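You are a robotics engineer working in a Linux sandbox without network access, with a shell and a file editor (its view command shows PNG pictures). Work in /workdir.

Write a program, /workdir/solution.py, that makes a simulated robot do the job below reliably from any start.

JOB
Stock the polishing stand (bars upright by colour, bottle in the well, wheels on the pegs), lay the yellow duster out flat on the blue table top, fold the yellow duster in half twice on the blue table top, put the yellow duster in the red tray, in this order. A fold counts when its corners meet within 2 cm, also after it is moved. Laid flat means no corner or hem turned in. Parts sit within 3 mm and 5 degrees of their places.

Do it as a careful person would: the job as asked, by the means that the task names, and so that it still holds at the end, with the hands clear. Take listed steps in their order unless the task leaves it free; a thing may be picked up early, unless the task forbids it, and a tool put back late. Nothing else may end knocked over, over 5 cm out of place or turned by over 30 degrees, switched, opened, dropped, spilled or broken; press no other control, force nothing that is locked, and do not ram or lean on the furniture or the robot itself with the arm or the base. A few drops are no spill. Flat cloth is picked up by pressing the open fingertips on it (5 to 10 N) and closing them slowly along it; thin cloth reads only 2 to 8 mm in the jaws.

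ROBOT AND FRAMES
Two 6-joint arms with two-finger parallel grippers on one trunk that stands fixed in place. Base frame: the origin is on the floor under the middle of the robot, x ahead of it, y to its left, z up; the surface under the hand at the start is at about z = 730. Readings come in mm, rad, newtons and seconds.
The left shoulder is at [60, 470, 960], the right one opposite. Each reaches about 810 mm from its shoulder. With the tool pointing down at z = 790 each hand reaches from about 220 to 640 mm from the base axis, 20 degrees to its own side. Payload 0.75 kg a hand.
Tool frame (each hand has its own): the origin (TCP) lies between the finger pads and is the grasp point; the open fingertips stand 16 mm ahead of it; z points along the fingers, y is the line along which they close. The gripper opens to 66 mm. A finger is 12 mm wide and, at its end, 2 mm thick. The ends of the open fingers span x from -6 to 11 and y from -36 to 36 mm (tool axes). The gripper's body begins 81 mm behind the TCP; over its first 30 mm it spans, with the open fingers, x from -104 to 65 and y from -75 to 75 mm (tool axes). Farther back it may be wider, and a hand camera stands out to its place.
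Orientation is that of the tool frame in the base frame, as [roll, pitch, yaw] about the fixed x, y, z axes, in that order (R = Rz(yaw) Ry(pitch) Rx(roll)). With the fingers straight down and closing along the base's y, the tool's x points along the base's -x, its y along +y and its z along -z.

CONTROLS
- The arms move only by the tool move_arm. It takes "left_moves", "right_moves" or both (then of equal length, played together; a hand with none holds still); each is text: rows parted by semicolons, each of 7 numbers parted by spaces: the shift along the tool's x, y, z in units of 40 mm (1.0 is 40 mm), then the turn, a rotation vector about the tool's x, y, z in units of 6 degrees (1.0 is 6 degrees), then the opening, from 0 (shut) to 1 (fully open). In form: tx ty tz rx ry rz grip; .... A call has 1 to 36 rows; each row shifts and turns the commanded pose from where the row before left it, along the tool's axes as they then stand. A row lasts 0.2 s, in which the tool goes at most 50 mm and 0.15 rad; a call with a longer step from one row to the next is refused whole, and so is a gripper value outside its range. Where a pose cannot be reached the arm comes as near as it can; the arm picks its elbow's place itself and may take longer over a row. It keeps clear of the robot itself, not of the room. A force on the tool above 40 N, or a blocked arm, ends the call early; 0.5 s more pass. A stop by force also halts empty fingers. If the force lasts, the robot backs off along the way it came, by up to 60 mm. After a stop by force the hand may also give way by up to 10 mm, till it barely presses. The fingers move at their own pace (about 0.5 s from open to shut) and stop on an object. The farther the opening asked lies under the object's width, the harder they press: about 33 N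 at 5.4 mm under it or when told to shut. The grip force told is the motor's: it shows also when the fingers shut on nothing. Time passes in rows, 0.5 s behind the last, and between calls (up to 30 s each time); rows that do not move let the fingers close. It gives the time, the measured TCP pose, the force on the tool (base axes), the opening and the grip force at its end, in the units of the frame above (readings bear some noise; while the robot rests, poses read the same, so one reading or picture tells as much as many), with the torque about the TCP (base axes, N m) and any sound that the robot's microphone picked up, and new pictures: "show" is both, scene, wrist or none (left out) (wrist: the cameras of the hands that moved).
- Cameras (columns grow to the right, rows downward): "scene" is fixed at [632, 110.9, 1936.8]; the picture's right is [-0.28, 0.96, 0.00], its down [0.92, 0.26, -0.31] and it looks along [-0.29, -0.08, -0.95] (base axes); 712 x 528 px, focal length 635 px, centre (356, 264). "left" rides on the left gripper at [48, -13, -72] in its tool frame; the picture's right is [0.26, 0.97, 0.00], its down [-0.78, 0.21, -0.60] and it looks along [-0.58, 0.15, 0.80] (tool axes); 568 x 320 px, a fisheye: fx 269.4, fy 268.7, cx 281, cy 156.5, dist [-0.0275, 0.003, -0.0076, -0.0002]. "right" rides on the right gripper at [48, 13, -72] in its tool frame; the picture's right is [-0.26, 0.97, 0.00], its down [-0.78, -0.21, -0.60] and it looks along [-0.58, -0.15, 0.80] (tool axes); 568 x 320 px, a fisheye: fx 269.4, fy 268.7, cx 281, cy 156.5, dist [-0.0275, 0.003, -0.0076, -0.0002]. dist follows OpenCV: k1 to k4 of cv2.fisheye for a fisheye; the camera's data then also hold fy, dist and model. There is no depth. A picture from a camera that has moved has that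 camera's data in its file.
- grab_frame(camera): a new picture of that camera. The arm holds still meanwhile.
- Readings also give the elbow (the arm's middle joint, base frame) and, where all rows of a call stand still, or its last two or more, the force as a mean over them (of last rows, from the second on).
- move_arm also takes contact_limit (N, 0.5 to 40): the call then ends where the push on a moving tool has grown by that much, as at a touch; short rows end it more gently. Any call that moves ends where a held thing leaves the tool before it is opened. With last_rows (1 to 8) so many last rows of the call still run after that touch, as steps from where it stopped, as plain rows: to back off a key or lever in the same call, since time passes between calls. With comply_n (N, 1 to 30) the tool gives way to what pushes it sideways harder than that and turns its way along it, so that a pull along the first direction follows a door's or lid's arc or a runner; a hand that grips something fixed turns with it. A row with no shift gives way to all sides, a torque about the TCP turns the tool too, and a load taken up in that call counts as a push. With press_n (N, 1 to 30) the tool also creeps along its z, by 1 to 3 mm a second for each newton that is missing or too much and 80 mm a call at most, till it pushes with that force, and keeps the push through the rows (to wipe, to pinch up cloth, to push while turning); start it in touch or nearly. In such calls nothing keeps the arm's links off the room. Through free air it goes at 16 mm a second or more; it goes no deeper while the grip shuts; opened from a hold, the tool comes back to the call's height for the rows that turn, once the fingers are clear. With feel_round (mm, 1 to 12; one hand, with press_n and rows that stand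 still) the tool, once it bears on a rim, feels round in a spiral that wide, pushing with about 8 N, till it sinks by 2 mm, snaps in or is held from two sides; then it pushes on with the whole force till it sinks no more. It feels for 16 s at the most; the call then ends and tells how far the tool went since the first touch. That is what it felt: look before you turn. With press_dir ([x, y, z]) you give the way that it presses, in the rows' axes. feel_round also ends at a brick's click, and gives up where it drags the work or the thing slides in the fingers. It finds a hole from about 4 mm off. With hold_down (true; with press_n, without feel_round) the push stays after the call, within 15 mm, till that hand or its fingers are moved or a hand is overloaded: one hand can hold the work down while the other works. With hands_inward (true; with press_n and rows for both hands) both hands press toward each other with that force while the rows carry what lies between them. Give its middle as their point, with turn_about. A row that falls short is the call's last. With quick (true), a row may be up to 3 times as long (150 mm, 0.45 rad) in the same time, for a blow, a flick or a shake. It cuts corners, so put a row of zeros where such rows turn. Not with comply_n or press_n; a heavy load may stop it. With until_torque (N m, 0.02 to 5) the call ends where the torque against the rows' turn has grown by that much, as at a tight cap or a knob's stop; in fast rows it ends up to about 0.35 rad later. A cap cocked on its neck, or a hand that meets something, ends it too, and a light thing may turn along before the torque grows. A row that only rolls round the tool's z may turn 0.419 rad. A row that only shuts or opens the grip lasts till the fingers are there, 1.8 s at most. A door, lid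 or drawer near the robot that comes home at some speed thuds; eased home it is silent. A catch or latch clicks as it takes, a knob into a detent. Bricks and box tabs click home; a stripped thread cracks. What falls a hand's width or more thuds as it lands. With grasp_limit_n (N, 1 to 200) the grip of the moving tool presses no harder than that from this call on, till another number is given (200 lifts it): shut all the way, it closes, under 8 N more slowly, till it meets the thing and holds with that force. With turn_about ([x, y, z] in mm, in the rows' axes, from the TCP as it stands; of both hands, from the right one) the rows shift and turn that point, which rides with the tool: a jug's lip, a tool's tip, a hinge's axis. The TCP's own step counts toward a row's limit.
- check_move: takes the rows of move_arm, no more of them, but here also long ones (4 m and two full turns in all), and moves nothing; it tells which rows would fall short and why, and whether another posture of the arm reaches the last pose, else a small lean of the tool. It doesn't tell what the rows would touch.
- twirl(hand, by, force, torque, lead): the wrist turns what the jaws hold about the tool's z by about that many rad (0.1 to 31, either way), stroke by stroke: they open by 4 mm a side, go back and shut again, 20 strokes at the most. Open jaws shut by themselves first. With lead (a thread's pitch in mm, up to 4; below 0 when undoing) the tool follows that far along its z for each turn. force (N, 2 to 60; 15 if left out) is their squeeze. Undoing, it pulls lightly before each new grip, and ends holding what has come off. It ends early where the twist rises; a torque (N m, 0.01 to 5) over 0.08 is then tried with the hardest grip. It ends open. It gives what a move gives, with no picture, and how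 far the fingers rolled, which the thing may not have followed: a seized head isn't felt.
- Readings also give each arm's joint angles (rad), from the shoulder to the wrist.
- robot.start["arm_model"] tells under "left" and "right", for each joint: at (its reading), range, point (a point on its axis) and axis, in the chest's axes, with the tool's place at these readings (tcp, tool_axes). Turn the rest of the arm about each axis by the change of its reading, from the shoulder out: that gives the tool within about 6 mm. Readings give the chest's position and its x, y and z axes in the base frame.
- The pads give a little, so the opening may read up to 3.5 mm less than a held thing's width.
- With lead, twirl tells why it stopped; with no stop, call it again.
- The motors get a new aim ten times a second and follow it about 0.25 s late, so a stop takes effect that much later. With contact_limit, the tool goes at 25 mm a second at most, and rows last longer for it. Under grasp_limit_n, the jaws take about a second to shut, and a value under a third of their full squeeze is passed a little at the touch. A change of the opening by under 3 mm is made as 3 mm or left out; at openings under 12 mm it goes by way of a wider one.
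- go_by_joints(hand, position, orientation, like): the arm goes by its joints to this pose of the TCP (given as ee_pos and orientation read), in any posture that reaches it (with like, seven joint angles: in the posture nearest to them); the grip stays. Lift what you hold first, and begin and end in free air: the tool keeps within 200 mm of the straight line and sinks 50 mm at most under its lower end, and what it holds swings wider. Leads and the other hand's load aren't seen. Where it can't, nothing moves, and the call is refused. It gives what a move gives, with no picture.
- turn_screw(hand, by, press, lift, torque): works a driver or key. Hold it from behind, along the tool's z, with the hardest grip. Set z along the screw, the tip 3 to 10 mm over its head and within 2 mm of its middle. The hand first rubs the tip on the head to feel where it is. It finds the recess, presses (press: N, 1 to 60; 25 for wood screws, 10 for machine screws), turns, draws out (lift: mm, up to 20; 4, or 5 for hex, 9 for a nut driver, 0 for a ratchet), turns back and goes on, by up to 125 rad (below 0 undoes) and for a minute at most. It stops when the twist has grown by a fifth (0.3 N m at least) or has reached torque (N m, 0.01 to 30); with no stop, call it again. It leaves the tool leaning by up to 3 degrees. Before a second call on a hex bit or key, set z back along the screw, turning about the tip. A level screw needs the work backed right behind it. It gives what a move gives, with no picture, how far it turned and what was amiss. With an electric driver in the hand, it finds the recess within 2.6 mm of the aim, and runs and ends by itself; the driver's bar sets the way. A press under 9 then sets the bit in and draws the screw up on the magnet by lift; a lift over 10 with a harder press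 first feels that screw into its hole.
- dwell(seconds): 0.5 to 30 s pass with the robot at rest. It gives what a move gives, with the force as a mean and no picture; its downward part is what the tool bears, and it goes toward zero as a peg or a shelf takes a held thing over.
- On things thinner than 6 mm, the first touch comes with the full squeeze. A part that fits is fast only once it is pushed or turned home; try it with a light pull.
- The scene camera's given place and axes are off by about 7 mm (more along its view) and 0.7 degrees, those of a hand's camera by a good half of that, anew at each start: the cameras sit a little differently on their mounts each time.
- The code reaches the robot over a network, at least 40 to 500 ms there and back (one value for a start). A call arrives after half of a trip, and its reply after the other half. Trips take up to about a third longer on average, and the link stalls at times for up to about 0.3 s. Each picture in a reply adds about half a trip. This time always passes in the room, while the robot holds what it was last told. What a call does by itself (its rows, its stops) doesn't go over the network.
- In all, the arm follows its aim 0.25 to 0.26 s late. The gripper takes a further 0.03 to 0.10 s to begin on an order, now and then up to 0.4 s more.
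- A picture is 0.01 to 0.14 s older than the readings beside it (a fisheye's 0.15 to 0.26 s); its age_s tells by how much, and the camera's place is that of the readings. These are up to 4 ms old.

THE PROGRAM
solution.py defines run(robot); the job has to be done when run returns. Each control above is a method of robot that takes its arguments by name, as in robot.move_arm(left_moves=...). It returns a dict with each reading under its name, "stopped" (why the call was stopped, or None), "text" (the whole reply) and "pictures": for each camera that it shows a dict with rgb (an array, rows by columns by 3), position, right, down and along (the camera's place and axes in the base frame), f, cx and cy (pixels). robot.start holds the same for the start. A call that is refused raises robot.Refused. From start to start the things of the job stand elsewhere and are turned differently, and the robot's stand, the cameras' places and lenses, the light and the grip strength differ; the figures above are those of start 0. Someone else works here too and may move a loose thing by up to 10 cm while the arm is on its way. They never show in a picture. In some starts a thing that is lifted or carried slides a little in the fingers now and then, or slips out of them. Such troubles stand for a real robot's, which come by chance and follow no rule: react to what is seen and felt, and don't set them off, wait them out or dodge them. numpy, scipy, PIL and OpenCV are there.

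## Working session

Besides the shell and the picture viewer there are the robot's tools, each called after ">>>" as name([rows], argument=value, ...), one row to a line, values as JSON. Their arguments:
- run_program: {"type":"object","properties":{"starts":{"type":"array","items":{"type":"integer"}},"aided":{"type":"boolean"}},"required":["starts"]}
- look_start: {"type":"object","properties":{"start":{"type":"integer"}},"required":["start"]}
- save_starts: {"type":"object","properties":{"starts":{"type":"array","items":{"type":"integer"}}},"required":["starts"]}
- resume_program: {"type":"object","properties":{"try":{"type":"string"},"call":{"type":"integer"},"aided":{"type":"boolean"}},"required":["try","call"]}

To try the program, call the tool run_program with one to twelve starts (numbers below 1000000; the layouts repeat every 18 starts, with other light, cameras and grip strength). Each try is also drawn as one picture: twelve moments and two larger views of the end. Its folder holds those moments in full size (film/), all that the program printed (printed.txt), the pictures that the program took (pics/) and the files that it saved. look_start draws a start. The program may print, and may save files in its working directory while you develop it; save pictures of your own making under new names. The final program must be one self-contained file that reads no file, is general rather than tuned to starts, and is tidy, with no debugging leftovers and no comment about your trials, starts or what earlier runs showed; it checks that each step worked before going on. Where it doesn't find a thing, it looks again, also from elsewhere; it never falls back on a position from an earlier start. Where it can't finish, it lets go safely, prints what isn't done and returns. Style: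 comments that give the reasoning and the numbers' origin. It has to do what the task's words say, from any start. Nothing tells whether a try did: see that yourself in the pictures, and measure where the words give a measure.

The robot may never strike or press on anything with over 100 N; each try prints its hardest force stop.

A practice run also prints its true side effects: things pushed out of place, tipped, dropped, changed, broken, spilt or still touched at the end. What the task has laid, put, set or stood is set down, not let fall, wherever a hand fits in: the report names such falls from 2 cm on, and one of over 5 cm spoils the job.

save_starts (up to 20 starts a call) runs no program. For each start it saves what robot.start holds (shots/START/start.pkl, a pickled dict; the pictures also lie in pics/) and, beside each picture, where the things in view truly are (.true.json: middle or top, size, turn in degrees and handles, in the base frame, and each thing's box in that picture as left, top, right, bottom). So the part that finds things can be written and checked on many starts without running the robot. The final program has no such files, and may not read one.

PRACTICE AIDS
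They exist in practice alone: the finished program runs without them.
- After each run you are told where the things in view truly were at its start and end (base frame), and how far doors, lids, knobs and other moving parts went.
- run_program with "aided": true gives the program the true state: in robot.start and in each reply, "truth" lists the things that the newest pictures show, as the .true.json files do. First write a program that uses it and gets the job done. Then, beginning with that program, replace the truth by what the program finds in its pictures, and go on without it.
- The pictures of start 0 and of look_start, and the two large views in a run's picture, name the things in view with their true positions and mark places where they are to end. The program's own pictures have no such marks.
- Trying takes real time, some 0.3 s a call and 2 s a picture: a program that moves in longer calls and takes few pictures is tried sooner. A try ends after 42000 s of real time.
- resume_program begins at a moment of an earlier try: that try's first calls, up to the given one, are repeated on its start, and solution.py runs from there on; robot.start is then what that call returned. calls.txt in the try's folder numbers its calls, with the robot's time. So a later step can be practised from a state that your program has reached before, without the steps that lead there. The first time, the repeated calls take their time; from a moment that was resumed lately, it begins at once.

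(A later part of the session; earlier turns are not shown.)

```bash
cd /workdir/dev && cat t111.py | head -60; python3 t111.py '16[3-6]' | cut -c1-230
```

```text
"""flat state against the outcome"""
import re,glob,ast,numpy as np,pickle,sys
def C(d,l):
    v=pickle.load(open(d+'/v%03d.pkl'%int(l[1:].split()[0]),'rb')); return np.array([t for t in v['truth'] if t['name']=='yellow duster'][0]['own_corners'])-(0,0,730)
rows=[]; f=lambda a:','.join('%3d'%round(x) for x in a); G=lambda b:round(np.linalg.norm(b[:,None]-b,axis=2).max())
for d in sorted(glob.glob('/workdir/runs/%s_*'%(sys.argv[1] if len(sys.argv)>1 else '16[3-9]'))):
    try: L=open(d+'/out.txt').read().split('\n')
    except: continue
    I=[i for i,l in enumerate(L) if l.endswith('] FLAT')]
    for n,(i,j) in enumerate(zip(I,I[1:]+[len(L)])):
        a=C(d,L[i]); loc=a[:,:2]-a[:,:2].mean(0); o=[np.argmax(loc@s) for s in ((-1,-1),(1,-1),(1,1),(-1,1))]
        S=[[x for x in L[i:j] if re.search(p,x)] for p in ('= (fold_first|_ordered)','= fold_second','= into_tray')]
        if not S[0]: continue
        b=C(d,S[0][-1])[o]; t='%s #%d type%d z %s diag %d %d| F1 %s  %s'%(d.split('/')[-1][:3]+'_'+d.split('start')[1],n,o[3]%2,f(a[o,2]),np.linalg.norm(a[o[0],:2]-a[o[2],:2]),np.linalg.norm(a[o[1],:2]-a[o[3],:2]),f(b[1]-b[0]),f(b[3]-b[2]))
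        for s in S[1:]:
            if s: b=C(d,s[-1])[o]; t+=' | %d/%d'%(G(b),G(b[:,:2]))
        if S[1]: t+='  '+'  '.join(f(x) for x in b[1:]-b[0])
        rows.append((o[3]%2,n>0,t))
for r in sorted(rows): print(r[2])
163_109 #0 type0 z   1,  1,  1,  1 diag 405 412| F1   7, -6,  5   -5,  4, -3 | 13/10 | 15/14    6, -6,  3    5, -6, 10    4,  8,  7
163_113 #0 type0 z   2,  4,  8,  1 diag 404 415| F1  11, -6,  2  -15,  9, -2 | 15/14 | 13/12    8, -6,  0    5, -6,  2   -2,  1,  5
163_120 #0 type0 z   1,  2, 23, 16 diag 383 410| F1  11,-10,  2    3, 38,  4 | 40/37    9,-10,  0   37,  3,  0   33,  9, 20
163_121 #0 type0 z   1,  1,  4,  1 diag 408 411| F1   8, -5,  2   -7,  2, -7 | 15/9 | 29/28    7, -4,  2    4, 18, 11    3, 24,  9
164_129 #0 type0 z   3,  3,  1, 34 diag 261 140| F1   0,  0,  0  -124,-111, 33 | 262/262 | 262/262    0,  0,  0   87,247, -2  -37,136, 31
165_146 #0 type0 z  17, 10, 11,  1 diag 399 414| F1  33,-36,  2   -6, 11,-11 | 49/49 | 14/10    4, -9,  1    4, -4,  3    1, -1, 12
165_157 #0 type0 z   1,  2,  6,  2 diag 409 413| F1   8, -4,  1   -5,  4,-11 | 18/9 | 20/18    8,  1,  1   -2,  8,  9   -4, 15,  9
165_158 #0 type0 z  21,  2,  4,  4 diag 403 413| F1  10,-42,  8   -6, 14,  3 | 44/44 | 40/40  -10,-17,  3  -40, -4,  4  -27, -4, 10
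166_163 #0 type0 z   5,  1,  1,  2 diag 412 413| F1   8,  1,  1   -4,  8, -2 | 27/25 | 18/9    5, -2,  2   -1, -4, 17   -3, -6, 17
166_172 #0 type0 z   1,  1, 17,  2 diag 403 415| F1   3,  2,  2    5, -1,-22 | 165/165    3,  1,  2   -8, 32, 16   55,156,  1
166_174 #0 type0 z  23,  5,  2,  1 diag 401 416| F1   6, -1,  8   -3,  2, -8 | 186/186    6, -1,  6  -11,  9, 27   41,181, -2
163_110 #1 type0 z   6,  6, 10, 11 diag 389 409| F1   4,-20,  9  -64, 34,-14
163_112 #2 type0 z   8, 12,  1,  8 diag 394 403| F1  10, -7,  6    7,  5,  1 | 151/151 | 154/154    9, -7,  6  -39,139,  2   33, 54,  1
163_113 #1 type0 z   4,  6, 19,  4 diag 398 413| F1  16, -2,  4   -4, 23,-12 | 25/17 | 23/19   14, -5,  0   18, -5,  1   14, 12, 13
163_113 #2 type0 z   4, 15, 16,  1 diag 398 403| F1   7,  5, 17   -5,  9, -2 | 132/131 | 134/134    6,  5, 16  -50,124,  5   27, 58, -6
163_115 #2 type0 z   1,  1,  1,  8 diag 401 408| F1  23,  3,  0    6,  7, -3 | 25/24 | 33/29   18,  3,  0   11, 24, 11   17, 24, 16
163_120 #1 type0 z   1,  7,  3,  1 diag 388 410| F1   8, -9,  6   -9, 21, -4 | 22/16 | 21/17    7, -6,  6   13, 10,  4   12,  5, 17
163_123 #1 type0 z   9,  6,  1,  1 diag 406 401| F1   9, -4,  0   -5,  3,  1 | 13/10 | 16/15    9, -1,  0    7, -1,  6    4, 13,  6
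163_123 #2 type0 z  15,  6, 10,  1 diag 385 408| F1  14,-13,  9  -10,  9,-21 | 44/31    8, -8,  5  -12,-18, 13  -22, -1, 37
163_108 #0 type1 z   1,  6,  2,  1 diag 410 411| F1   1,  1,  6   -1, -2, -4 | 20/15 | 23/21    1, -1,  7  -10, -8, 17    0, 11,  8
163_110 #0 type1 z   1, 11,  2, 15 diag 408 388| F1  -5,  6, 11  -16, -8,-14 | 31/26 | 34/29    0, 10,  8   -2,  1,  8  -16, 24, 18
163_112 #0 type1 z   1,  2,  8,  1 diag 405 412| F1  16,  1,  5  -26, -9, -1 | 16/16 | 28/28   15,  5,  0   19,  2,  1   22, 17,  6
163_115 #0 type1 z   2, 20,  1,  4 diag 408 398| F1  -8, -2, 20  -10, -4, -9 | 29/29 | 21/20    2, -3,  7   -6,-18,  6  -10,  2, 12
163_116 #0 type1 z   1,  3,  1,  1 diag 412 407| F1   4,  4,  3   -4, -9,  1 | 18/17 | 31/31    1,  2,  3   -1, 12,  4    0, 31,  4
163_118 #0 type1 z   1,  1,  2,  1 diag 377 407| F1 -28,-11,-10  -27, 17,-17
163_123 #0 type1 z   2,  8,  1,  1 diag 405 411| F1   8, -1,  8  -11, -7,  0 | 19/17 | 19/19    7, -3,  3    4, -7,  8    4, 12,  6
164_126 #0 type1 z   1, 16,  1,  1 diag 413 410| F1   2, -1, 16   -7, -7, -5 | 19/17 | 16/16    6,  0,  7    0,-15,  6   -6, -5,  7
164_128 #0 type1 z  10,  1,  1,  1 diag 412 406| F1   7,  3,  4  -64, -8,  9 | 27/24 | 19/15    5, -2,  2   15, -3, 11    7,  5, 10
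164_132 #0 type1 z  15,  3,  1,  1 diag 405 408| F1  -2, -3, 13  -10,  1, -2 | 12/11 | 11/11    0, -2,  3   -3, -4,  6   -7,  6,  6
164_134 #0 type1 z   1,  2,  1,  1 diag 411 401| F1   8, -6,  2  -29,-14, -5 | 22/22 | 28/28    6, -6,  1   14, -7,  3   -1, 17,  5
164_137 #0 type1 z   6,  1,  1,  5 diag 414 407| F1  12, 11,  0   -4, -7, -7
164_138 #0 type1 z   5,  1,  1,  1 diag 415 401| F1   0, 10,  2   -6, -5, -4 | 13/11 | 21/20    1, -1,  1    3, -4, 13    1, 16,  8
165_144 #0 type1 z   1,  1,  3, 15 diag 409 401| F1   2,  1,  0   -2,  0, -2 | 88/87 | 73/73    1, -1,  1  -17, 70,  7  -16, 18, 15
165_151 #0 type1 z   1, 20,  2,  1 diag 412 400| F1  -9,  4, 18   -1, -5, -7 | 17/16 | 17/17    0, -1, 11   -9,-10,  9   -8,  7, 10
165_154 #0 type1 z   5,  1,  1, 15 diag 416 397| F1   1,  2,  2   -6, -1,  0
165_161 #0 type1 z   1,  1,  1,  1 diag 406 406| F1 -31,-18, -4   -7, 15,-13 | 203/203  -31,-17, -4  -23, 13,  2    4,183, -4
166_169 #0 type1 z   1,  5,  1, 12 diag 413 409| F1   0,  1,  6   -4,  1, -4 | 194/194    1,  1,  5   -5, -2,  9   25,190,  9
166_170 #0 type1 z   1,  3,  1, 11 diag 412 408| F1  -2,  2,  1  -29,-17,-11 | 30/24 | 27/21   -1,  1,  2   -7,-11, 18  -14,  9, 21
166_176 #0 type1 z   6,  8,  1, 25 diag 409 396| F1 -19,-12, -2  -16,  5,-27 | 34/26 | 33/26  -23,-13, -1  -16,-10,  3  -25, -1, 21
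163_109 #1 type1 z   4, 12,  3,  4 diag 412 383| F1  -7, 17, 13   -7, -7, -4 | 24/22 | 29/27  -13, 24,  7   -4,  8, 12   -1, 24, 17
163_109 #2 type1 z   7, 10,  3,  1 diag 409 391| F1  15, 22, 10  -11, -8, -7 | 25/23 | 25/24   14, 18, 10    6,  6,  9   -2, 24,  8
163_110 #2 type1 z   1, 14, 16,  6 diag 403 376| F1  -5, 18,  9   -7, 35, 27
163_112 #1 type1 z  10,  1,  7,  7 diag 405 402| F1   4,  3,  2  -33,-12, -9 | 40/31    4,  3,  0    5,-25, -1  -11,  2, 23
163_112 #3 type1 z   5,  1, 12, 16 diag 410 399| F1   2,  5,  2  -49,-10, -5 | 49/43 | 50/44    0,  0,  1   -2, -9,  1  -41, 12, 24
163_115 #1 type1 z   1, 10,  7,  1 diag 410 401| F1   0,  8, 11  -10, -1,-16 | 17/15 | 25/22    0, 18,  7   -5,  8,  5  -12, 19, 12
163_118 #1 type1 z   5, 15,  7, 25 diag 413 386| F1  -4,  2, 15  -15, -7,-30 | 49/43 | 58/53    4, 14,  5   -7, 11,  3  -29, 44, 24
163_120 #2 type1 z   1,  6,  1, 13 diag 405 387| F1   6, 10,  8   -8,-14, -9 | 27/25 | 34/31    8,  8,  8    3, -3, 13   -9, 26, 20
```

```bash
cd /workdir && python3 dev/seq.py 166 | cut -c1-250; grep -h -A1 "SPREAD?" runs/166_start162/out.txt | cut -c1-220 | tail -24
```

```text
162 29T37T47W70W95I96L!98I98L90
163 29T48W74W98I98L99I99S101 FLAT
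164 31T45T53W54L96I98L97I98O60
165 29T61R61W97I98F71R66I66W99
166 29T35F!36I37T51W90I91L99
168 24T40T63T35T41T61W89
169 30T39W59F52I52W99S101 FLAT34
170 30T53W77F76W100 FLAT
172 26T44W74L99I100S101 FLAT32
174 27T38T45W97S102 FLAT34T39W29
176 28T69L98I98L97I97O55I54W99 FLAT
179 29T52T39T47R46W87F!87
--
[225 419s 699w] SPREAD? CLOTH [[390, 34, 13], [602, 202, 10], [462, -25, 3], [461, -12, 3]] top 36.00 open 0.36
[225 419s 699w] RECT [273.4 141.8] [ 48.5   2.3 103.5   4.1] 176.47 [(1.6, 0.3), (1.8, 0.2)] [(117, False), (271, False), (94, False), (115, False)]
--
[236 456s 819w] SPREAD? CLOTH [[541, 201, 2], [477, -25, 18], [316, 8, 1], [427, 108, 6]] top 26.00 open 0.47
[236 456s 819w] RECT [320.4 133.6] [34.7 49.8  6.1 32. ] 199.68 [(4.5, 0.5), (0.7, 0.9), (3.3, 0.2)] [(301, False), (293, True), (175, False), (93, False), (88, False)]
--
[253 512s 1051w] SPREAD? CLOTH [[543, -93, 1], [266, -4, 8], [274, 146, 3], [498, 154, 1]] top 30.00 open 0.69
[253 512s 1051w] RECT [285.6 243.2] [ 0.5  3.4  5.3 22. ] 243.86 [(2.9, 0.2), (0.7, 0.8)] [(288, True), (162, False), (292, False)]
--
[270 574s 1260w] SPREAD? CLOTH [[276, -90, 1], [256, 203, 4], [498, 253, 9], [530, -13, 1]] top 21.00 open 0.94
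[270 574s 1260w] RECT [288.3 290.4] [ 4.6  4.7  6.6 23.1] 284.67 [(2.7, 0.1), (1.2, 0.4), (0.5, 0.8)] [(292, True), (252, False), (267, False), (289, False), (254, False), (277, False)]
--
[277 595s 1294w] SPREAD? CLOTH [[287, -96, 1], [240, 195, 4], [499, 255, 10], [529, -11, 1]] top 21.00 open 0.95
[277 595s 1294w] RECT [285.8 292.1] [ 4.7  3.3  5.4 22.2] 286.60 [(3.1, 0.1), (1.3, 0.4), (0.5, 0.7)] [(293, True), (260, False), (296, False), (271, False), (270, True), (276, False)]
--
[294 639s 1453w] SPREAD? CLOTH [[269, -85, 2], [230, 199, 0], [500, 252, 10], [519, -16, 1]] top 13.00 open 0.96
[294 639s 1453w] RECT [290.2 291.6] [ 5.   4.3  5.3 22.2] 288.65 [(3.6, 0.2), (0.6, 0.7), (1.0, 0.4)] [(280, True), (280, False), (279, True), (277, False), (267, False), (286, False)]
--
[301 660s 1492w] SPREAD? CLOTH [[274, -88, 2], [230, 199, 0], [501, 252, 10], [520, -14, 1]] top 13.00 open 0.96
[301 660s 1492w] RECT [290.5 292.4] [ 4.8  5.5  6.2 21.5] 289.12 [(3.9, 0.1), (0.6, 0.7), (1.2, 0.3)] [(289, True), (281, False), (274, True), (274, False), (263, False), (289, False)]
--
[318 710s 1629w] SPREAD? CLOTH [[326, -49, 3], [287, 232, 7], [559, 225, 10], [518, -40, 1]] top 20.00 open 0.88
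[318 710s 1629w] RECT [265.9 289.8] [ 9.   2.8 22.5  5.2] 276.67 [(2.8, 0.2), (2.0, 0.3), (0.7, 0.7)] [(282, True), (226, False), (283, False), (278, False), (274, True), (276, False)]
```

```bash
cd /workdir && grep -H "\] = " runs/164_*/out.txt runs/165_*/out.txt runs/166_*/out.txt | sed -E 's/runs\/([0-9]+)_start([0-9]+)\/out.txt:\[([0-9]+) [^]]*\] =/\1_\2 \3/' | cut -c1-200
```

```text
164_126 267 _ordered [[76, 140, 35], [69, -145, 17], [67, -144, 1], [69, 133, 30]] top 41 GAP [(16, 2), (11, 10)] [148. 296.] short 9 fill 0.997 3 True
164_126 275 fold_second [[72, -77, 8], [77, -62, 10], [70, -60, 1], [66, -67, 10]] top 27 GAP [19 17] [148. 149.] short 10 fill 0.979 2 True
164_126 291 into_tray [[69, -73, 11], [74, -58, 12], [68, -58, 5], [62, -63, 12]] top 35 GAP [16 16] [147. 141.] short 15 fill 0.975 -4 True
164_126 299 finish0 [[69, -63, 11], [72, -58, 17], [68, -59, 6], [62, -64, 17]] top 37 GAP [13 11] [149. 133.] short 17 fill 0.979 -5 None
164_126 307 finish1 [[69, -18, 10], [72, -16, 12], [67, -16, 7], [62, -21, 13]] top 50 GAP [11 11] [149. 106.] short 24 fill 0.905 -22 None
164_126 315 finish2 [[66, -26, 10], [68, -24, 8], [63, -21, 5], [60, -30, 13]] top 42 GAP [12 10] [148. 119.] short 22 fill 0.921 -23 None
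164_126 323 finish3 [[63, -27, 11], [66, -23, 10], [62, -23, 7], [57, -30, 14]] top 43 GAP [12 11] [147. 124.] short 13 fill 0.904 -25 None
164_128 338 _ordered [[73, 131, 16], [8, 127, 25], [65, -144, 1], [72, -142, 5]] top 42 GAP [(65, 64), (9, 8)] [147. 291.] short 12 fill 0.973 3 True
164_128 346 fold_second [[76, -75, 14], [70, -68, 12], [62, -56, 1], [69, -56, 3]] top 21 GAP [27 24] [151. 155.] short 21 fill 0.985 2 False
164_128 363 into_tray [[76, -74, 16], [69, -65, 15], [61, -69, 5], [66, -72, 7]] top 26 GAP [19 15] [154. 150.] short 13 fill 0.988 5 None
164_128 371 finish0 [[75, -74, 16], [68, -64, 14], [61, -69, 5], [66, -71, 7]] top 26 GAP [18 15] [152. 149.] short 11 fill 0.991 4 None
164_128 379 finish1 [[75, -73, 16], [67, -65, 15], [61, -70, 5], [66, -72, 7]] top 22 GAP [18 14] [152. 150.] short 12 fill 0.991 3 None
164_128 391 finish2 [[75, -74, 16], [61, -63, 13], [66, -66, 5], [70, -67, 7]] top 26 GAP [18 18] [149. 148.] short 11 fill 0.994 -4 None
164_128 399 finish3 [[77, -74, 14], [66, -66, 13], [66, -64, 5], [70, -66, 7]] top 25 GAP [17 15] [151. 141.] short 4 fill 1.000 -10 None
164_129 356 _ordered [[150, -79, 1], [113, -182, 3], [79, -46, 34], [206, 62, 1]] top 45 GAP [(109, 109), (85, 78)] [149. 295.] short 5 fill 1.000 1 True
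164_129 364 fold_second [[151, -7, 1], [113, -110, 3], [81, 28, 34], [209, 134, 1]] top 45 GAP [(109, 109), (85, 78)] [148. 148.] short 6 fill 0.997 2 True
164_129 380 into_tray [[94, -295, 1], [57, -398, 3], [23, -261, 34], [150, -153, 1]] top 45 GAP [(109, 109), (85, 78)] [146. 161.] short 8 fill 0.993 1 False
164_129 389 finish0 [[121, -293, 1], [94, -399, 3], [48, -266, 34], [164, -147, 1]] top 45 GAP [(109, 109), (85, 78)] [147. 161.] short 9 fill 0.993 -4 None
164_129 397 finish1 [[192, -210, 1], [196, -319, 3], [114, -204, 34], [192, -57, 1]] top 45 GAP [(109, 109), (85, 78)] [148. 148.] short 13 fill 0.904 -20 None
164_129 405 finish2 [[167, -195, 1], [163, -305, 3], [90, -185, 34], [177, -43, 1]] top 45 GAP [(109, 109), (85, 78)] [148. 139.] short 9 fill 0.951 -16 None
164_129 413 finish3 [[161, -197, 1], [159, -306, 3], [84, -187, 34], [170, -45, 1]] top 45 GAP [(109, 109), (85, 78)] [148. 142.] short 9 fill 0.953 -17 None
164_132 274 _ordered [[64, 137, 25], [54, 138, 23], [67, -148, 1], [65, -151, 14]] top 42 GAP [(10, 10), (13, 4)] [146. 299.] short 3 fill 1.003 0 True
164_132 282 fold_second [[65, -77, 7], [60, -68, 8], [68, -74, 1], [68, -76, 4]] top 25 GAP [12 11] [147. 148.] short 6 fill 0.998 0 True
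164_132 294 into_tray [[65, -75, 7], [61, -67, 7], [68, -71, 1], [69, -74, 4]] top 24 GAP [12 11] [147. 147.] short 5 fill 0.999 -2 False
164_132 307 into_tray [[66, -75, 7], [61, -67, 7], [68, -72, 1], [69, -74, 4]] top 24 GAP [11 11] [147. 147.] short 5 fill 1.000 -2 False
164_132 319 into_tray [[65, -76, 7], [60, -67, 7], [69, -72, 1], [69, -74, 4]] top 24 GAP [12 11] [147. 147.] short 5 fill 1.000 -4 False
164_132 331 into_tray [[66, -76, 7], [61, -66, 7], [69, -72, 1], [69, -74, 4]] top 24 GAP [11 11] [147. 147.] short 5 fill 1.000 -4 False
164_134 323 _ordered [[66, -140, 1], [45, 121, 43], [74, 134, 48], [74, -146, 3]] top 53 GAP [(33, 32), (10, 10)] [148. 292.] short 6 fill 0.987 1 True
164_134 331 fold_second [[62, -67, 1], [58, -65, 6], [77, -76, 4], [70, -73, 2]] top 25 GAP [22 22] [151. 148.] short 6 fill 0.993 -1 True
164_134 347 into_tray [[66, -68, 5], [66, -51, 10], [80, -75, 8], [72, -74, 6]] top 26 GAP [28 28] [152. 148.] short 8 fill 0.996 0 True
164_134 355 finish0 [[68, -62, 5], [68, -50, 10], [82, -68, 8], [74, -67, 6]] top 27 GAP [24 24] [152. 139.] short 6 fill 0.980 -1 None
164_134 363 finish1 [[68, -67, 5], [65, -61, 10], [82, -70, 7], [75, -70, 6]] top 23 GAP [19 19] [152. 145.] short 6 fill 0.995 -3 None
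164_134 365 finish2 [[68, -67, 5], [65, -61, 10], [82, -70, 7], [75, -70, 6]] top 23 GAP [19 19] [152. 145.] short 6 fill 0.994 -3 None
164_134 373 finish3 [[68, -67, 5], [65, -59, 10], [81, -71, 8], [73, -71, 6]] top 23 GAP [21 21] [151. 147.] short 4 fill 1.001 -3 None
164_137 336 _ordered [[53, -153, 1], [64, -142, 1], [66, 137, 35], [63, 129, 28]] top 41 GAP [(16, 16), (11, 8)] [147. 309.] short 14 fill 0.993 -2 False
164_138 327 _ordered [[83, 136, 39], [77, 131, 35], [74, -147, 1], [74, -137, 3]] top 43 GAP [(9, 8), (10, 10)] [148. 293.] short 6 fill 0.996 2 True
164_138 335 fold_second [[80, -76, 11], [75, -67, 11], [76, -71, 1], [78, -68, 1]] top 16 GAP [13 11] [149. 150.] short 4 fill 0.999 3 True
164_138 351 into_tray [[84, -74, 18], [82, -54, 13], [81, -70, 5], [82, -71, 6]] top 23 GAP [21 20] [147. 149.] short 7 fill 0.996 0 True
164_138 359 finish0 [[84, -74, 17], [82, -48, 12], [81, -69, 5], [82, -69, 6]] top 20 GAP [26 25] [147. 148.] short 7 fill 0.998 2 None
164_138 370 finish1 [[79, -62, 2], [29, 46, 133], [49, 116, 94], [43, -61, 1]] top 241 GAP [(82, 72), (36, 36)] [ 87. 178.] short 45 fill 1.234 1 None
164_138 378 finish2 [[86, -50, 3], [30, 83, 122], [131, 88, 96], [37, -42, 2]] top 231 GAP [(104, 101), (49, 49)] [ 98. 158.] short 33 fill 1.297 5 None
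165_144 272 _ordered [[71, -141, 1], [68, 128, 42], [70, 128, 44], [73, -141, 1]] top 45 GAP [(3, 2), (2, 2)] [150. 290.] short 9 fill 0.997 1 True
165_144 280 fold_second [[70, -71, 1], [62, -57, 20], [64, 16, 7], [73, -70, 1]] top 31 GAP [88 87] [149. 150.] short 5 fill 0.999 2 True
165_144 296 into_tray [[70, -73, 5], [52, -57, 20], [45, -5, 12], [71, -74, 6]] top 30 GAP [73 73] [146. 160.] short 8 fill 0.984 -7 False
165_146 355 _ordered [[64, 144, 29], [70, 133, 40], [74, -149, 6], [42, -112, 4]] top 44 GAP [(17, 13), (49, 49)] [148. 294.] short 10 fill 0.997 2 True
165_146 363 fold_second [[67, -72, 14], [70, -70, 2], [74, -75, 1], [42, -38, 2]] top 22 GAP [49 49] [147. 149.] short 6 fill 1.000 2 True
165_146 377 into_tray [[71, -68, 17], [74, -71, 8], [74, -76, 6], [70, -67, 5]] top 23 GAP [14 10] [147. 150.] short 7 fill 1.000 -1 True
165_151 319 _ordered [[68, 137, 35], [58, -142, 25], [67, -146, 7], [67, 132, 28]] top 40 GAP [(21, 10), (9, 5)] [142. 301.] short 14 fill 0.997 2 True
165_151 327 fold_second [[64, -80, 9], [72, -66, 12], [67, -68, 1], [62, -63, 13]] top 28 GAP [17 16] [145. 152.] short 9 fill 0.991 5 True
165_151 341 into_tray [[68, -77, 14], [77, -68, 16], [77, -67, 5], [69, -60, 15]] top 28 GAP [17 17] [148. 152.] short 7 fill 0.991 -2 True
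165_154 267 _ordered [[70, -137, 1], [65, 136, 40], [71, 137, 40], [71, -135, 3]] top 43 GAP [(6, 6), (3, 2)] [149. 280.] short 4 fill 0.995 1 False
165_157 240 _ordered [[78, -145, 3], [78, 137, 37], [73, 141, 26], [70, -141, 2]] top 40 GAP [(13, 6), (9, 9)] [150. 292.] short 6 fill 0.999 2 True
165_157 248 fold_second [[77, -75, 3], [74, -72, 13], [71, -69, 18], [70, -70, 2]] top 31 GAP [18  9] [149. 149.] short 6 fill 0.997 3 True
165_157 262 into_tray [[78, -73, 7], [68, -66, 15], [66, -59, 15], [70, -74, 6]] top 38 GAP [20 18] [147. 153.] short 12 fill 0.983 3 True
165_158 363 _ordered [[63, -145, 9], [54, -103, 1], [67, 130, 41], [73, 116, 38]] top 41 GAP [(44, 43), (16, 15)] [146. 291.] short 14 fill 0.985 1 True
165_158 371 fold_second [[63, -75, 9], [52, -33, 1], [53, -69, 16], [33, -67, 6]] top 31 GAP [44 44] [145. 151.] short 14 fill 0.987 1 True
165_158 385 into_tray [[63, -77, 8], [74, -60, 5], [47, -62, 15], [34, -61, 9]] top 33 GAP [40 40] [144. 156.] short 12 fill 0.998 4 False
165_161 481 _ordered [[77, -143, 5], [45, -158, 1], [73, 121, 31], [68, 137, 18]] top 35 GAP [(36, 36), (21, 17)] [149. 290.] short 15 fill 1.016 6 True
165_161 489 fold_second [[85, -98, 5], [54, -114, 1], [63, -85, 7], [94, 85, 1]] top 34 GAP [36 35] [155. 217.] short 16 fill 0.881 1 False
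166_163 300 _ordered [[65, 143, 21], [59, -143, 1], [67, -143, 2], [68, 134, 23]] top 35 GAP [(8, 8), (9, 9)] [148. 286.] short 4 fill 0.999 1 True
166_163 308 fold_second [[57, -77, 13], [61, -55, 1], [68, -55, 2], [62, -74, 13]] top 15 GAP [27 25] [148. 155.] short 10 fill 0.996 2 True
166_163 322 into_tray [[61, -71, 22], [64, -65, 5], [69, -67, 7], [63, -69, 22]] top 27 GAP [18  9] [147. 147.] short 10 fill 0.994 -1 True
166_169 317 _ordered [[72, -145, 1], [65, 141, 12], [69, 139, 16], [72, -144, 7]] top 30 GAP [(6, 4), (6, 1)] [149. 295.] short 5 fill 1.000 1 True
166_169 325 fold_second [[72, -105, 1], [98, 85, 10], [67, -107, 10], [73, -104, 6]] top 32 GAP [10  7] [148. 220.] short 20 fill 0.883 0 False
166_170 296 _ordered [[68, 142, 23], [67, -144, 5], [69, -146, 4], [38, 126, 12]] top 41 GAP [(3, 3), (35, 34)] [148. 293.] short 5 fill 0.997 3 True
166_170 304 fold_second [[66, -83, 8], [70, -59, 6], [70, -62, 1], [55, -64, 27]] top 27 GAP [30 24] [148. 152.] short 6 fill 0.999 2 True
166_170 318 into_tray [[63, -79, 25], [70, -68, 9], [71, -69, 7], [58, -59, 28]] top 28 GAP [27 21] [147. 148.] short 8 fill 1.000 4 True
166_172 289 _ordered [[71, -137, 7], [68, -139, 5], [69, 142, 9], [64, 143, 31]] top 32 GAP [(4, 4), (23, 5)] [149. 287.] short 5 fill 0.999 1 True
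166_172 297 fold_second [[56, -87, 3], [53, -88, 1], [111, 67, 2], [45, -56, 17]] top 30 GAP [37 33] [180. 179.] short 130 fill 0.833 1 False
166_174 278 _ordered [[81, -147, 12], [75, -146, 4], [81, 137, 17], [84, 135, 25]] top 30 GAP [(10, 6), (9, 4)] [149. 287.] short 3 fill 1.002 2 True
166_174 286 fold_second [[82, -105, 9], [76, -104, 3], [125, 75, 1], [65, -95, 30]] top 30 GAP [31 20] [149. 205.] short 3 fill 0.954 3 False
166_176 313 _ordered [[77, -139, 9], [64, 133, 6], [80, 127, 33], [58, -150, 7]] top 41 GAP [(32, 17), (23, 22)] [148. 300.] short 14 fill 0.993 2 True
166_176 321 fold_second [[81, -59, 5], [55, -67, 26], [67, -72, 8], [60, -73, 3]] top 34 GAP [34 26] [152. 150.] short 18 fill 0.968 1 False
166_176 336 into_tray [[84, -67, 8], [59, -69, 29], [68, -77, 11], [61, -81, 7]] top 29 GAP [33 26] [156. 151.] short 16 fill 0.983 -2 None
```

```bash
cd /workdir/dev && cat t110.py; python3 t110.py | cut -c1-200
```

```text
"""absolute corner motion in F2 and tray"""
import re,glob,ast,numpy as np,pickle,sys
def C(d,l):
    v=pickle.load(open(d+'/v%03d.pkl'%int(l[1:].split()[0]),'rb')); return np.array([t for t in v['truth'] if t['name']=='yellow duster'][0]['own_corners'])-(0,0,730)
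rows=[]; f=lambda a:','.join('%3d'%round(x) for x in a)
for d in sorted(glob.glob('/workdir/runs/16[2-9]_*')+glob.glob('/workdir/runs/17[0-9]_*')):
    try: L=open(d+'/out.txt').read().split('\n')
    except: continue
    for i,l in enumerate(L):
        if '] overhang' in l:
            f1=[x for x in L[:i] if re.search('= (fold_first|_ordered)',x)]
            g=[x for x in L[i:i+6] if '] grip' in x]; f2=[x for x in L[i:i+16] if '= fold_second' in x]; la=[x for x in L[i:i+8] if '] laid' in x]
            if not f1 or not f2 or not g or not la: continue
            a,b=C(d,f1[-1]),C(d,f2[0]); o=np.argsort(a[:,1]); R=o[:2][np.argsort(a[o[:2],2])]; Lf=o[2:][np.argsort(b[o[2:],2])]
            if np.linalg.norm(b[:,None]-b,axis=2).max()>70: continue
            rows.append((float(l.split('overhang')[1].split()[0]),d.split('/')[-1][:3]+'_'+d.split('start')[1],'skew %5s'%l.split()[-1],g[0].split('] ')[1][5:].replace('depth ','').replace('last ',''),'len %d'%(a[Lf,1].max()-a[R,1].min()),'| drag',f((b-a)[R[0],:2]),f((b-a)[R[1],:2]),'| top-R0',f(b[Lf[0]]-a[R].mean(0)),' ',f(b[Lf[1]]-a[R].mean(0)),la[0].split('laid')[1][5:]))
for r in sorted(rows): print('%.0f'%r[0],*r[1:])
13 163_120 skew -24.56 2.30 7.70 -12 len 280 | drag  -3, -6  -5, -6 | top-R0  28,  2, -1    24,  8, 19  [ 1.3  8.  -8.5]
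15 165_158 skew  8.20 2.30 7.29 22 len 275 | drag  -2, -6   0, -6 | top-R0 -25,-19,  1    -5,-21, 11  [ 1.1  9.6 -7.6]
17 163_120 skew -6.84 2.50 11.57 -10 len 287 | drag  -1, -2  -2, -1 | top-R0   6, 10,  9     1, -4, 17  [ 3.3  8.1 -6.7]
18 163_112 skew -6.27 2.40 11.06 10 len 279 | drag  -4, -2  -4, -2 | top-R0   3, -8, -2    -1,  4,  4  [ 0.4  7.8 -7.4]
18 163_120 skew  0.51 2.40 10.99 -8 len 288 | drag   3, -8   5, -9 | top-R0   3,-25,  4    -6, -2, 14  [ 4.6  6.8 -7.8]
21 164_134 skew -2.87 2.30 14.63 24 len 280 | drag  -3, -6  -3, -6 | top-R0   8,-12,  2   -11, -1,  4  [ 3.1  9.  -6.6]
22 163_113 skew -8.12 2.40 13.71 -10 len 277 | drag  -2, -5  -2, -5 | top-R0   3,-15, -2    -5,-10, 21  [ 1.   6.8 -9.2]
22 163_123 skew  2.83 2.30 15.98 -8 len 286 | drag   2, -7   1, -8 | top-R0   4,-12,  6    -2, -9,  9  [ 2.3  6.8 -6.6]
23 165_157 skew  0.94 2.40 17.27 16 len 286 | drag   2, -2   2, -2 | top-R0   3, -1, 10    -1,  2, 16  [ 2.6  8.7 -7.4]
23 163_110 skew  3.48 2.30 16.05 16 len 285 | drag  -2, -1   1,  1 | top-R0  -4, -9,  2   -14, 15, 12  [-1.1  7.5 -8. ]
24 163_118 skew  4.65 2.40 17.39 6 len 282 | drag   0,  0   7, -1 | top-R0  -5, -6, -4   -29, 27, 14  [ 1.7  7.1 -8.3]
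24 164_138 skew  3.00 2.50 16.50 -6 len 283 | drag   3, -3   5,-10 | top-R0   2, -4,  9     8,-13,  9  [ 3.4  5.6 -7.3]
24 164_126 skew  4.32 2.30 16.46 -2 len 285 | drag   0,  1   5,  0 | top-R0   2,-16, -1    -4, -6,  1  [ 1.5  5.9 -7.5]
24 165_146 skew  0.58 2.50 17.44 16 len 293 | drag   1, -1   2,  0 | top-R0  14,-14, -3    12,-16,  9  [ 4.1  7.6 -6.5]
24 163_121 skew  0.27 2.40 17.67 16 len 287 | drag  -1,  0  -1,  0 | top-R0   1,  0, 13    -2,  4, 13  [ 1.2  8.5 -7.2]
24 165_151 skew  2.09 2.30 16.82 4 len 283 | drag   2, -2  16, -4 | top-R0   4,-16, -7     0,  0, -3  [ 4.6  4.9 -8.4]
24 164_128 skew -0.89 7.60 15.93 16 len 275 | drag  -2,  5  -2,  2 | top-R0   2, -8,  9     8,-16, 11  [  1.2   6.1 -10.3]
24 166_176 skew  6.52 10.20 16.88 24 len 283 | drag   0,  1   1,  3 | top-R0  -2, -4,  0   -14,  1, 18  [-1.4  7.4 -8.8]
24 163_113 skew  0.03 2.40 16.99 -6 len 289 | drag   0, -3  -1, -3 | top-R0   2, -5, -2   -10, -5,  1  [ 2.9  5.8 -7.9]
25 163_108 skew  2.61 2.30 18.10 0 len 284 | drag   1, -1   2, -1 | top-R0  -8,-10, 11    -6, -6, 13  [ 1.6  7.8 -5.8]
25 163_109 skew -0.73 2.30 18.39 -6 len 288 | drag   1,  2   0,  2 | top-R0   4, -3,  0     0,  1,  2  [ 2.9  8.  -9.3]
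25 163_112 skew  2.87 2.40 18.34 14 len 287 | drag   0,  2   1,  0 | top-R0  -2,-14, -3   -41, -2, 21  [ 3.1  7.3 -3.1]
25 163_115 skew  3.01 2.30 18.92 6 len 279 | drag   0, -1   3, -2 | top-R0  -4,-11,  2    -7,  4,  6  [ 1.2  7.3 -8. ]
26 163_109 skew  6.95 2.30 18.72 -4 len 290 | drag  -2,  2   0, -5 | top-R0  -2,-13,  3   -10,  3,  7  [ 3.3  6.7 -8.1]
26 164_132 skew  1.16 2.20 17.90 18 len 289 | drag  -2, -1   0,  0 | top-R0  -4, -2,  0    -9,  6,  0  [-0.2  6.9 -7.6]
26 163_115 skew -1.42 2.50 19.36 8 len 289 | drag   5,  1   2,  1 | top-R0 -10,  6,  4     4,  8, 12  [ 0.8  8.1 -8.3]
26 163_109 skew  2.04 2.30 20.76 -4 len 290 | drag -12, -7 -10, -9 | top-R0   0, -6, 10    -8,-22, 12  [ 3.6  8.1 -7.6]
26 163_123 skew 10.54 2.50 20.08 -6 len 286 | drag   9, -5   3,  0 | top-R0 -10,-16,  8   -20,  0, 32  [ 1.2  6.5 -5.9]
27 163_123 skew  4.08 2.30 20.52 -6 len 285 | drag  -8, -7  -7, -8 | top-R0  -8, -6,  3    -5,-22,  3  [ 2.7  8.5 -7.1]
27 163_115 skew  6.18 11.30 18.74 8 len 284 | drag  -1,  3  10,  1 | top-R0  -1,-25, -9   -13,-16, -4  [ 1.2  5.5 -4.9]
27 163_112 skew  2.48 9.50 18.69 14 len 286 | drag  -1,  6  -1,  6 | top-R0   2,-20, -3   -14,  6, 21  [ 1.8  7.7 -7.3]
27 166_163 skew  0.37 2.50 20.36 -8 len 286 | drag   1,  7   0,  7 | top-R0  -1,-12, 12    -6,-16, 12  [ 1.9  5.1 -4.5]
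29 163_116 skew -0.91 2.30 23.08 28 len 287 | drag  -1, -2  -1, -2 | top-R0  -3, 13,  0    -3, -3,  0  [-0.  10.5 -5. ]
32 166_170 skew  1.10 4.20 25.50 26 len 288 | drag  -1,  2   1,  3 | top-R0  -3,-20,  4   -15, -2, 22  [  0.2   9.7 -10.6]
```

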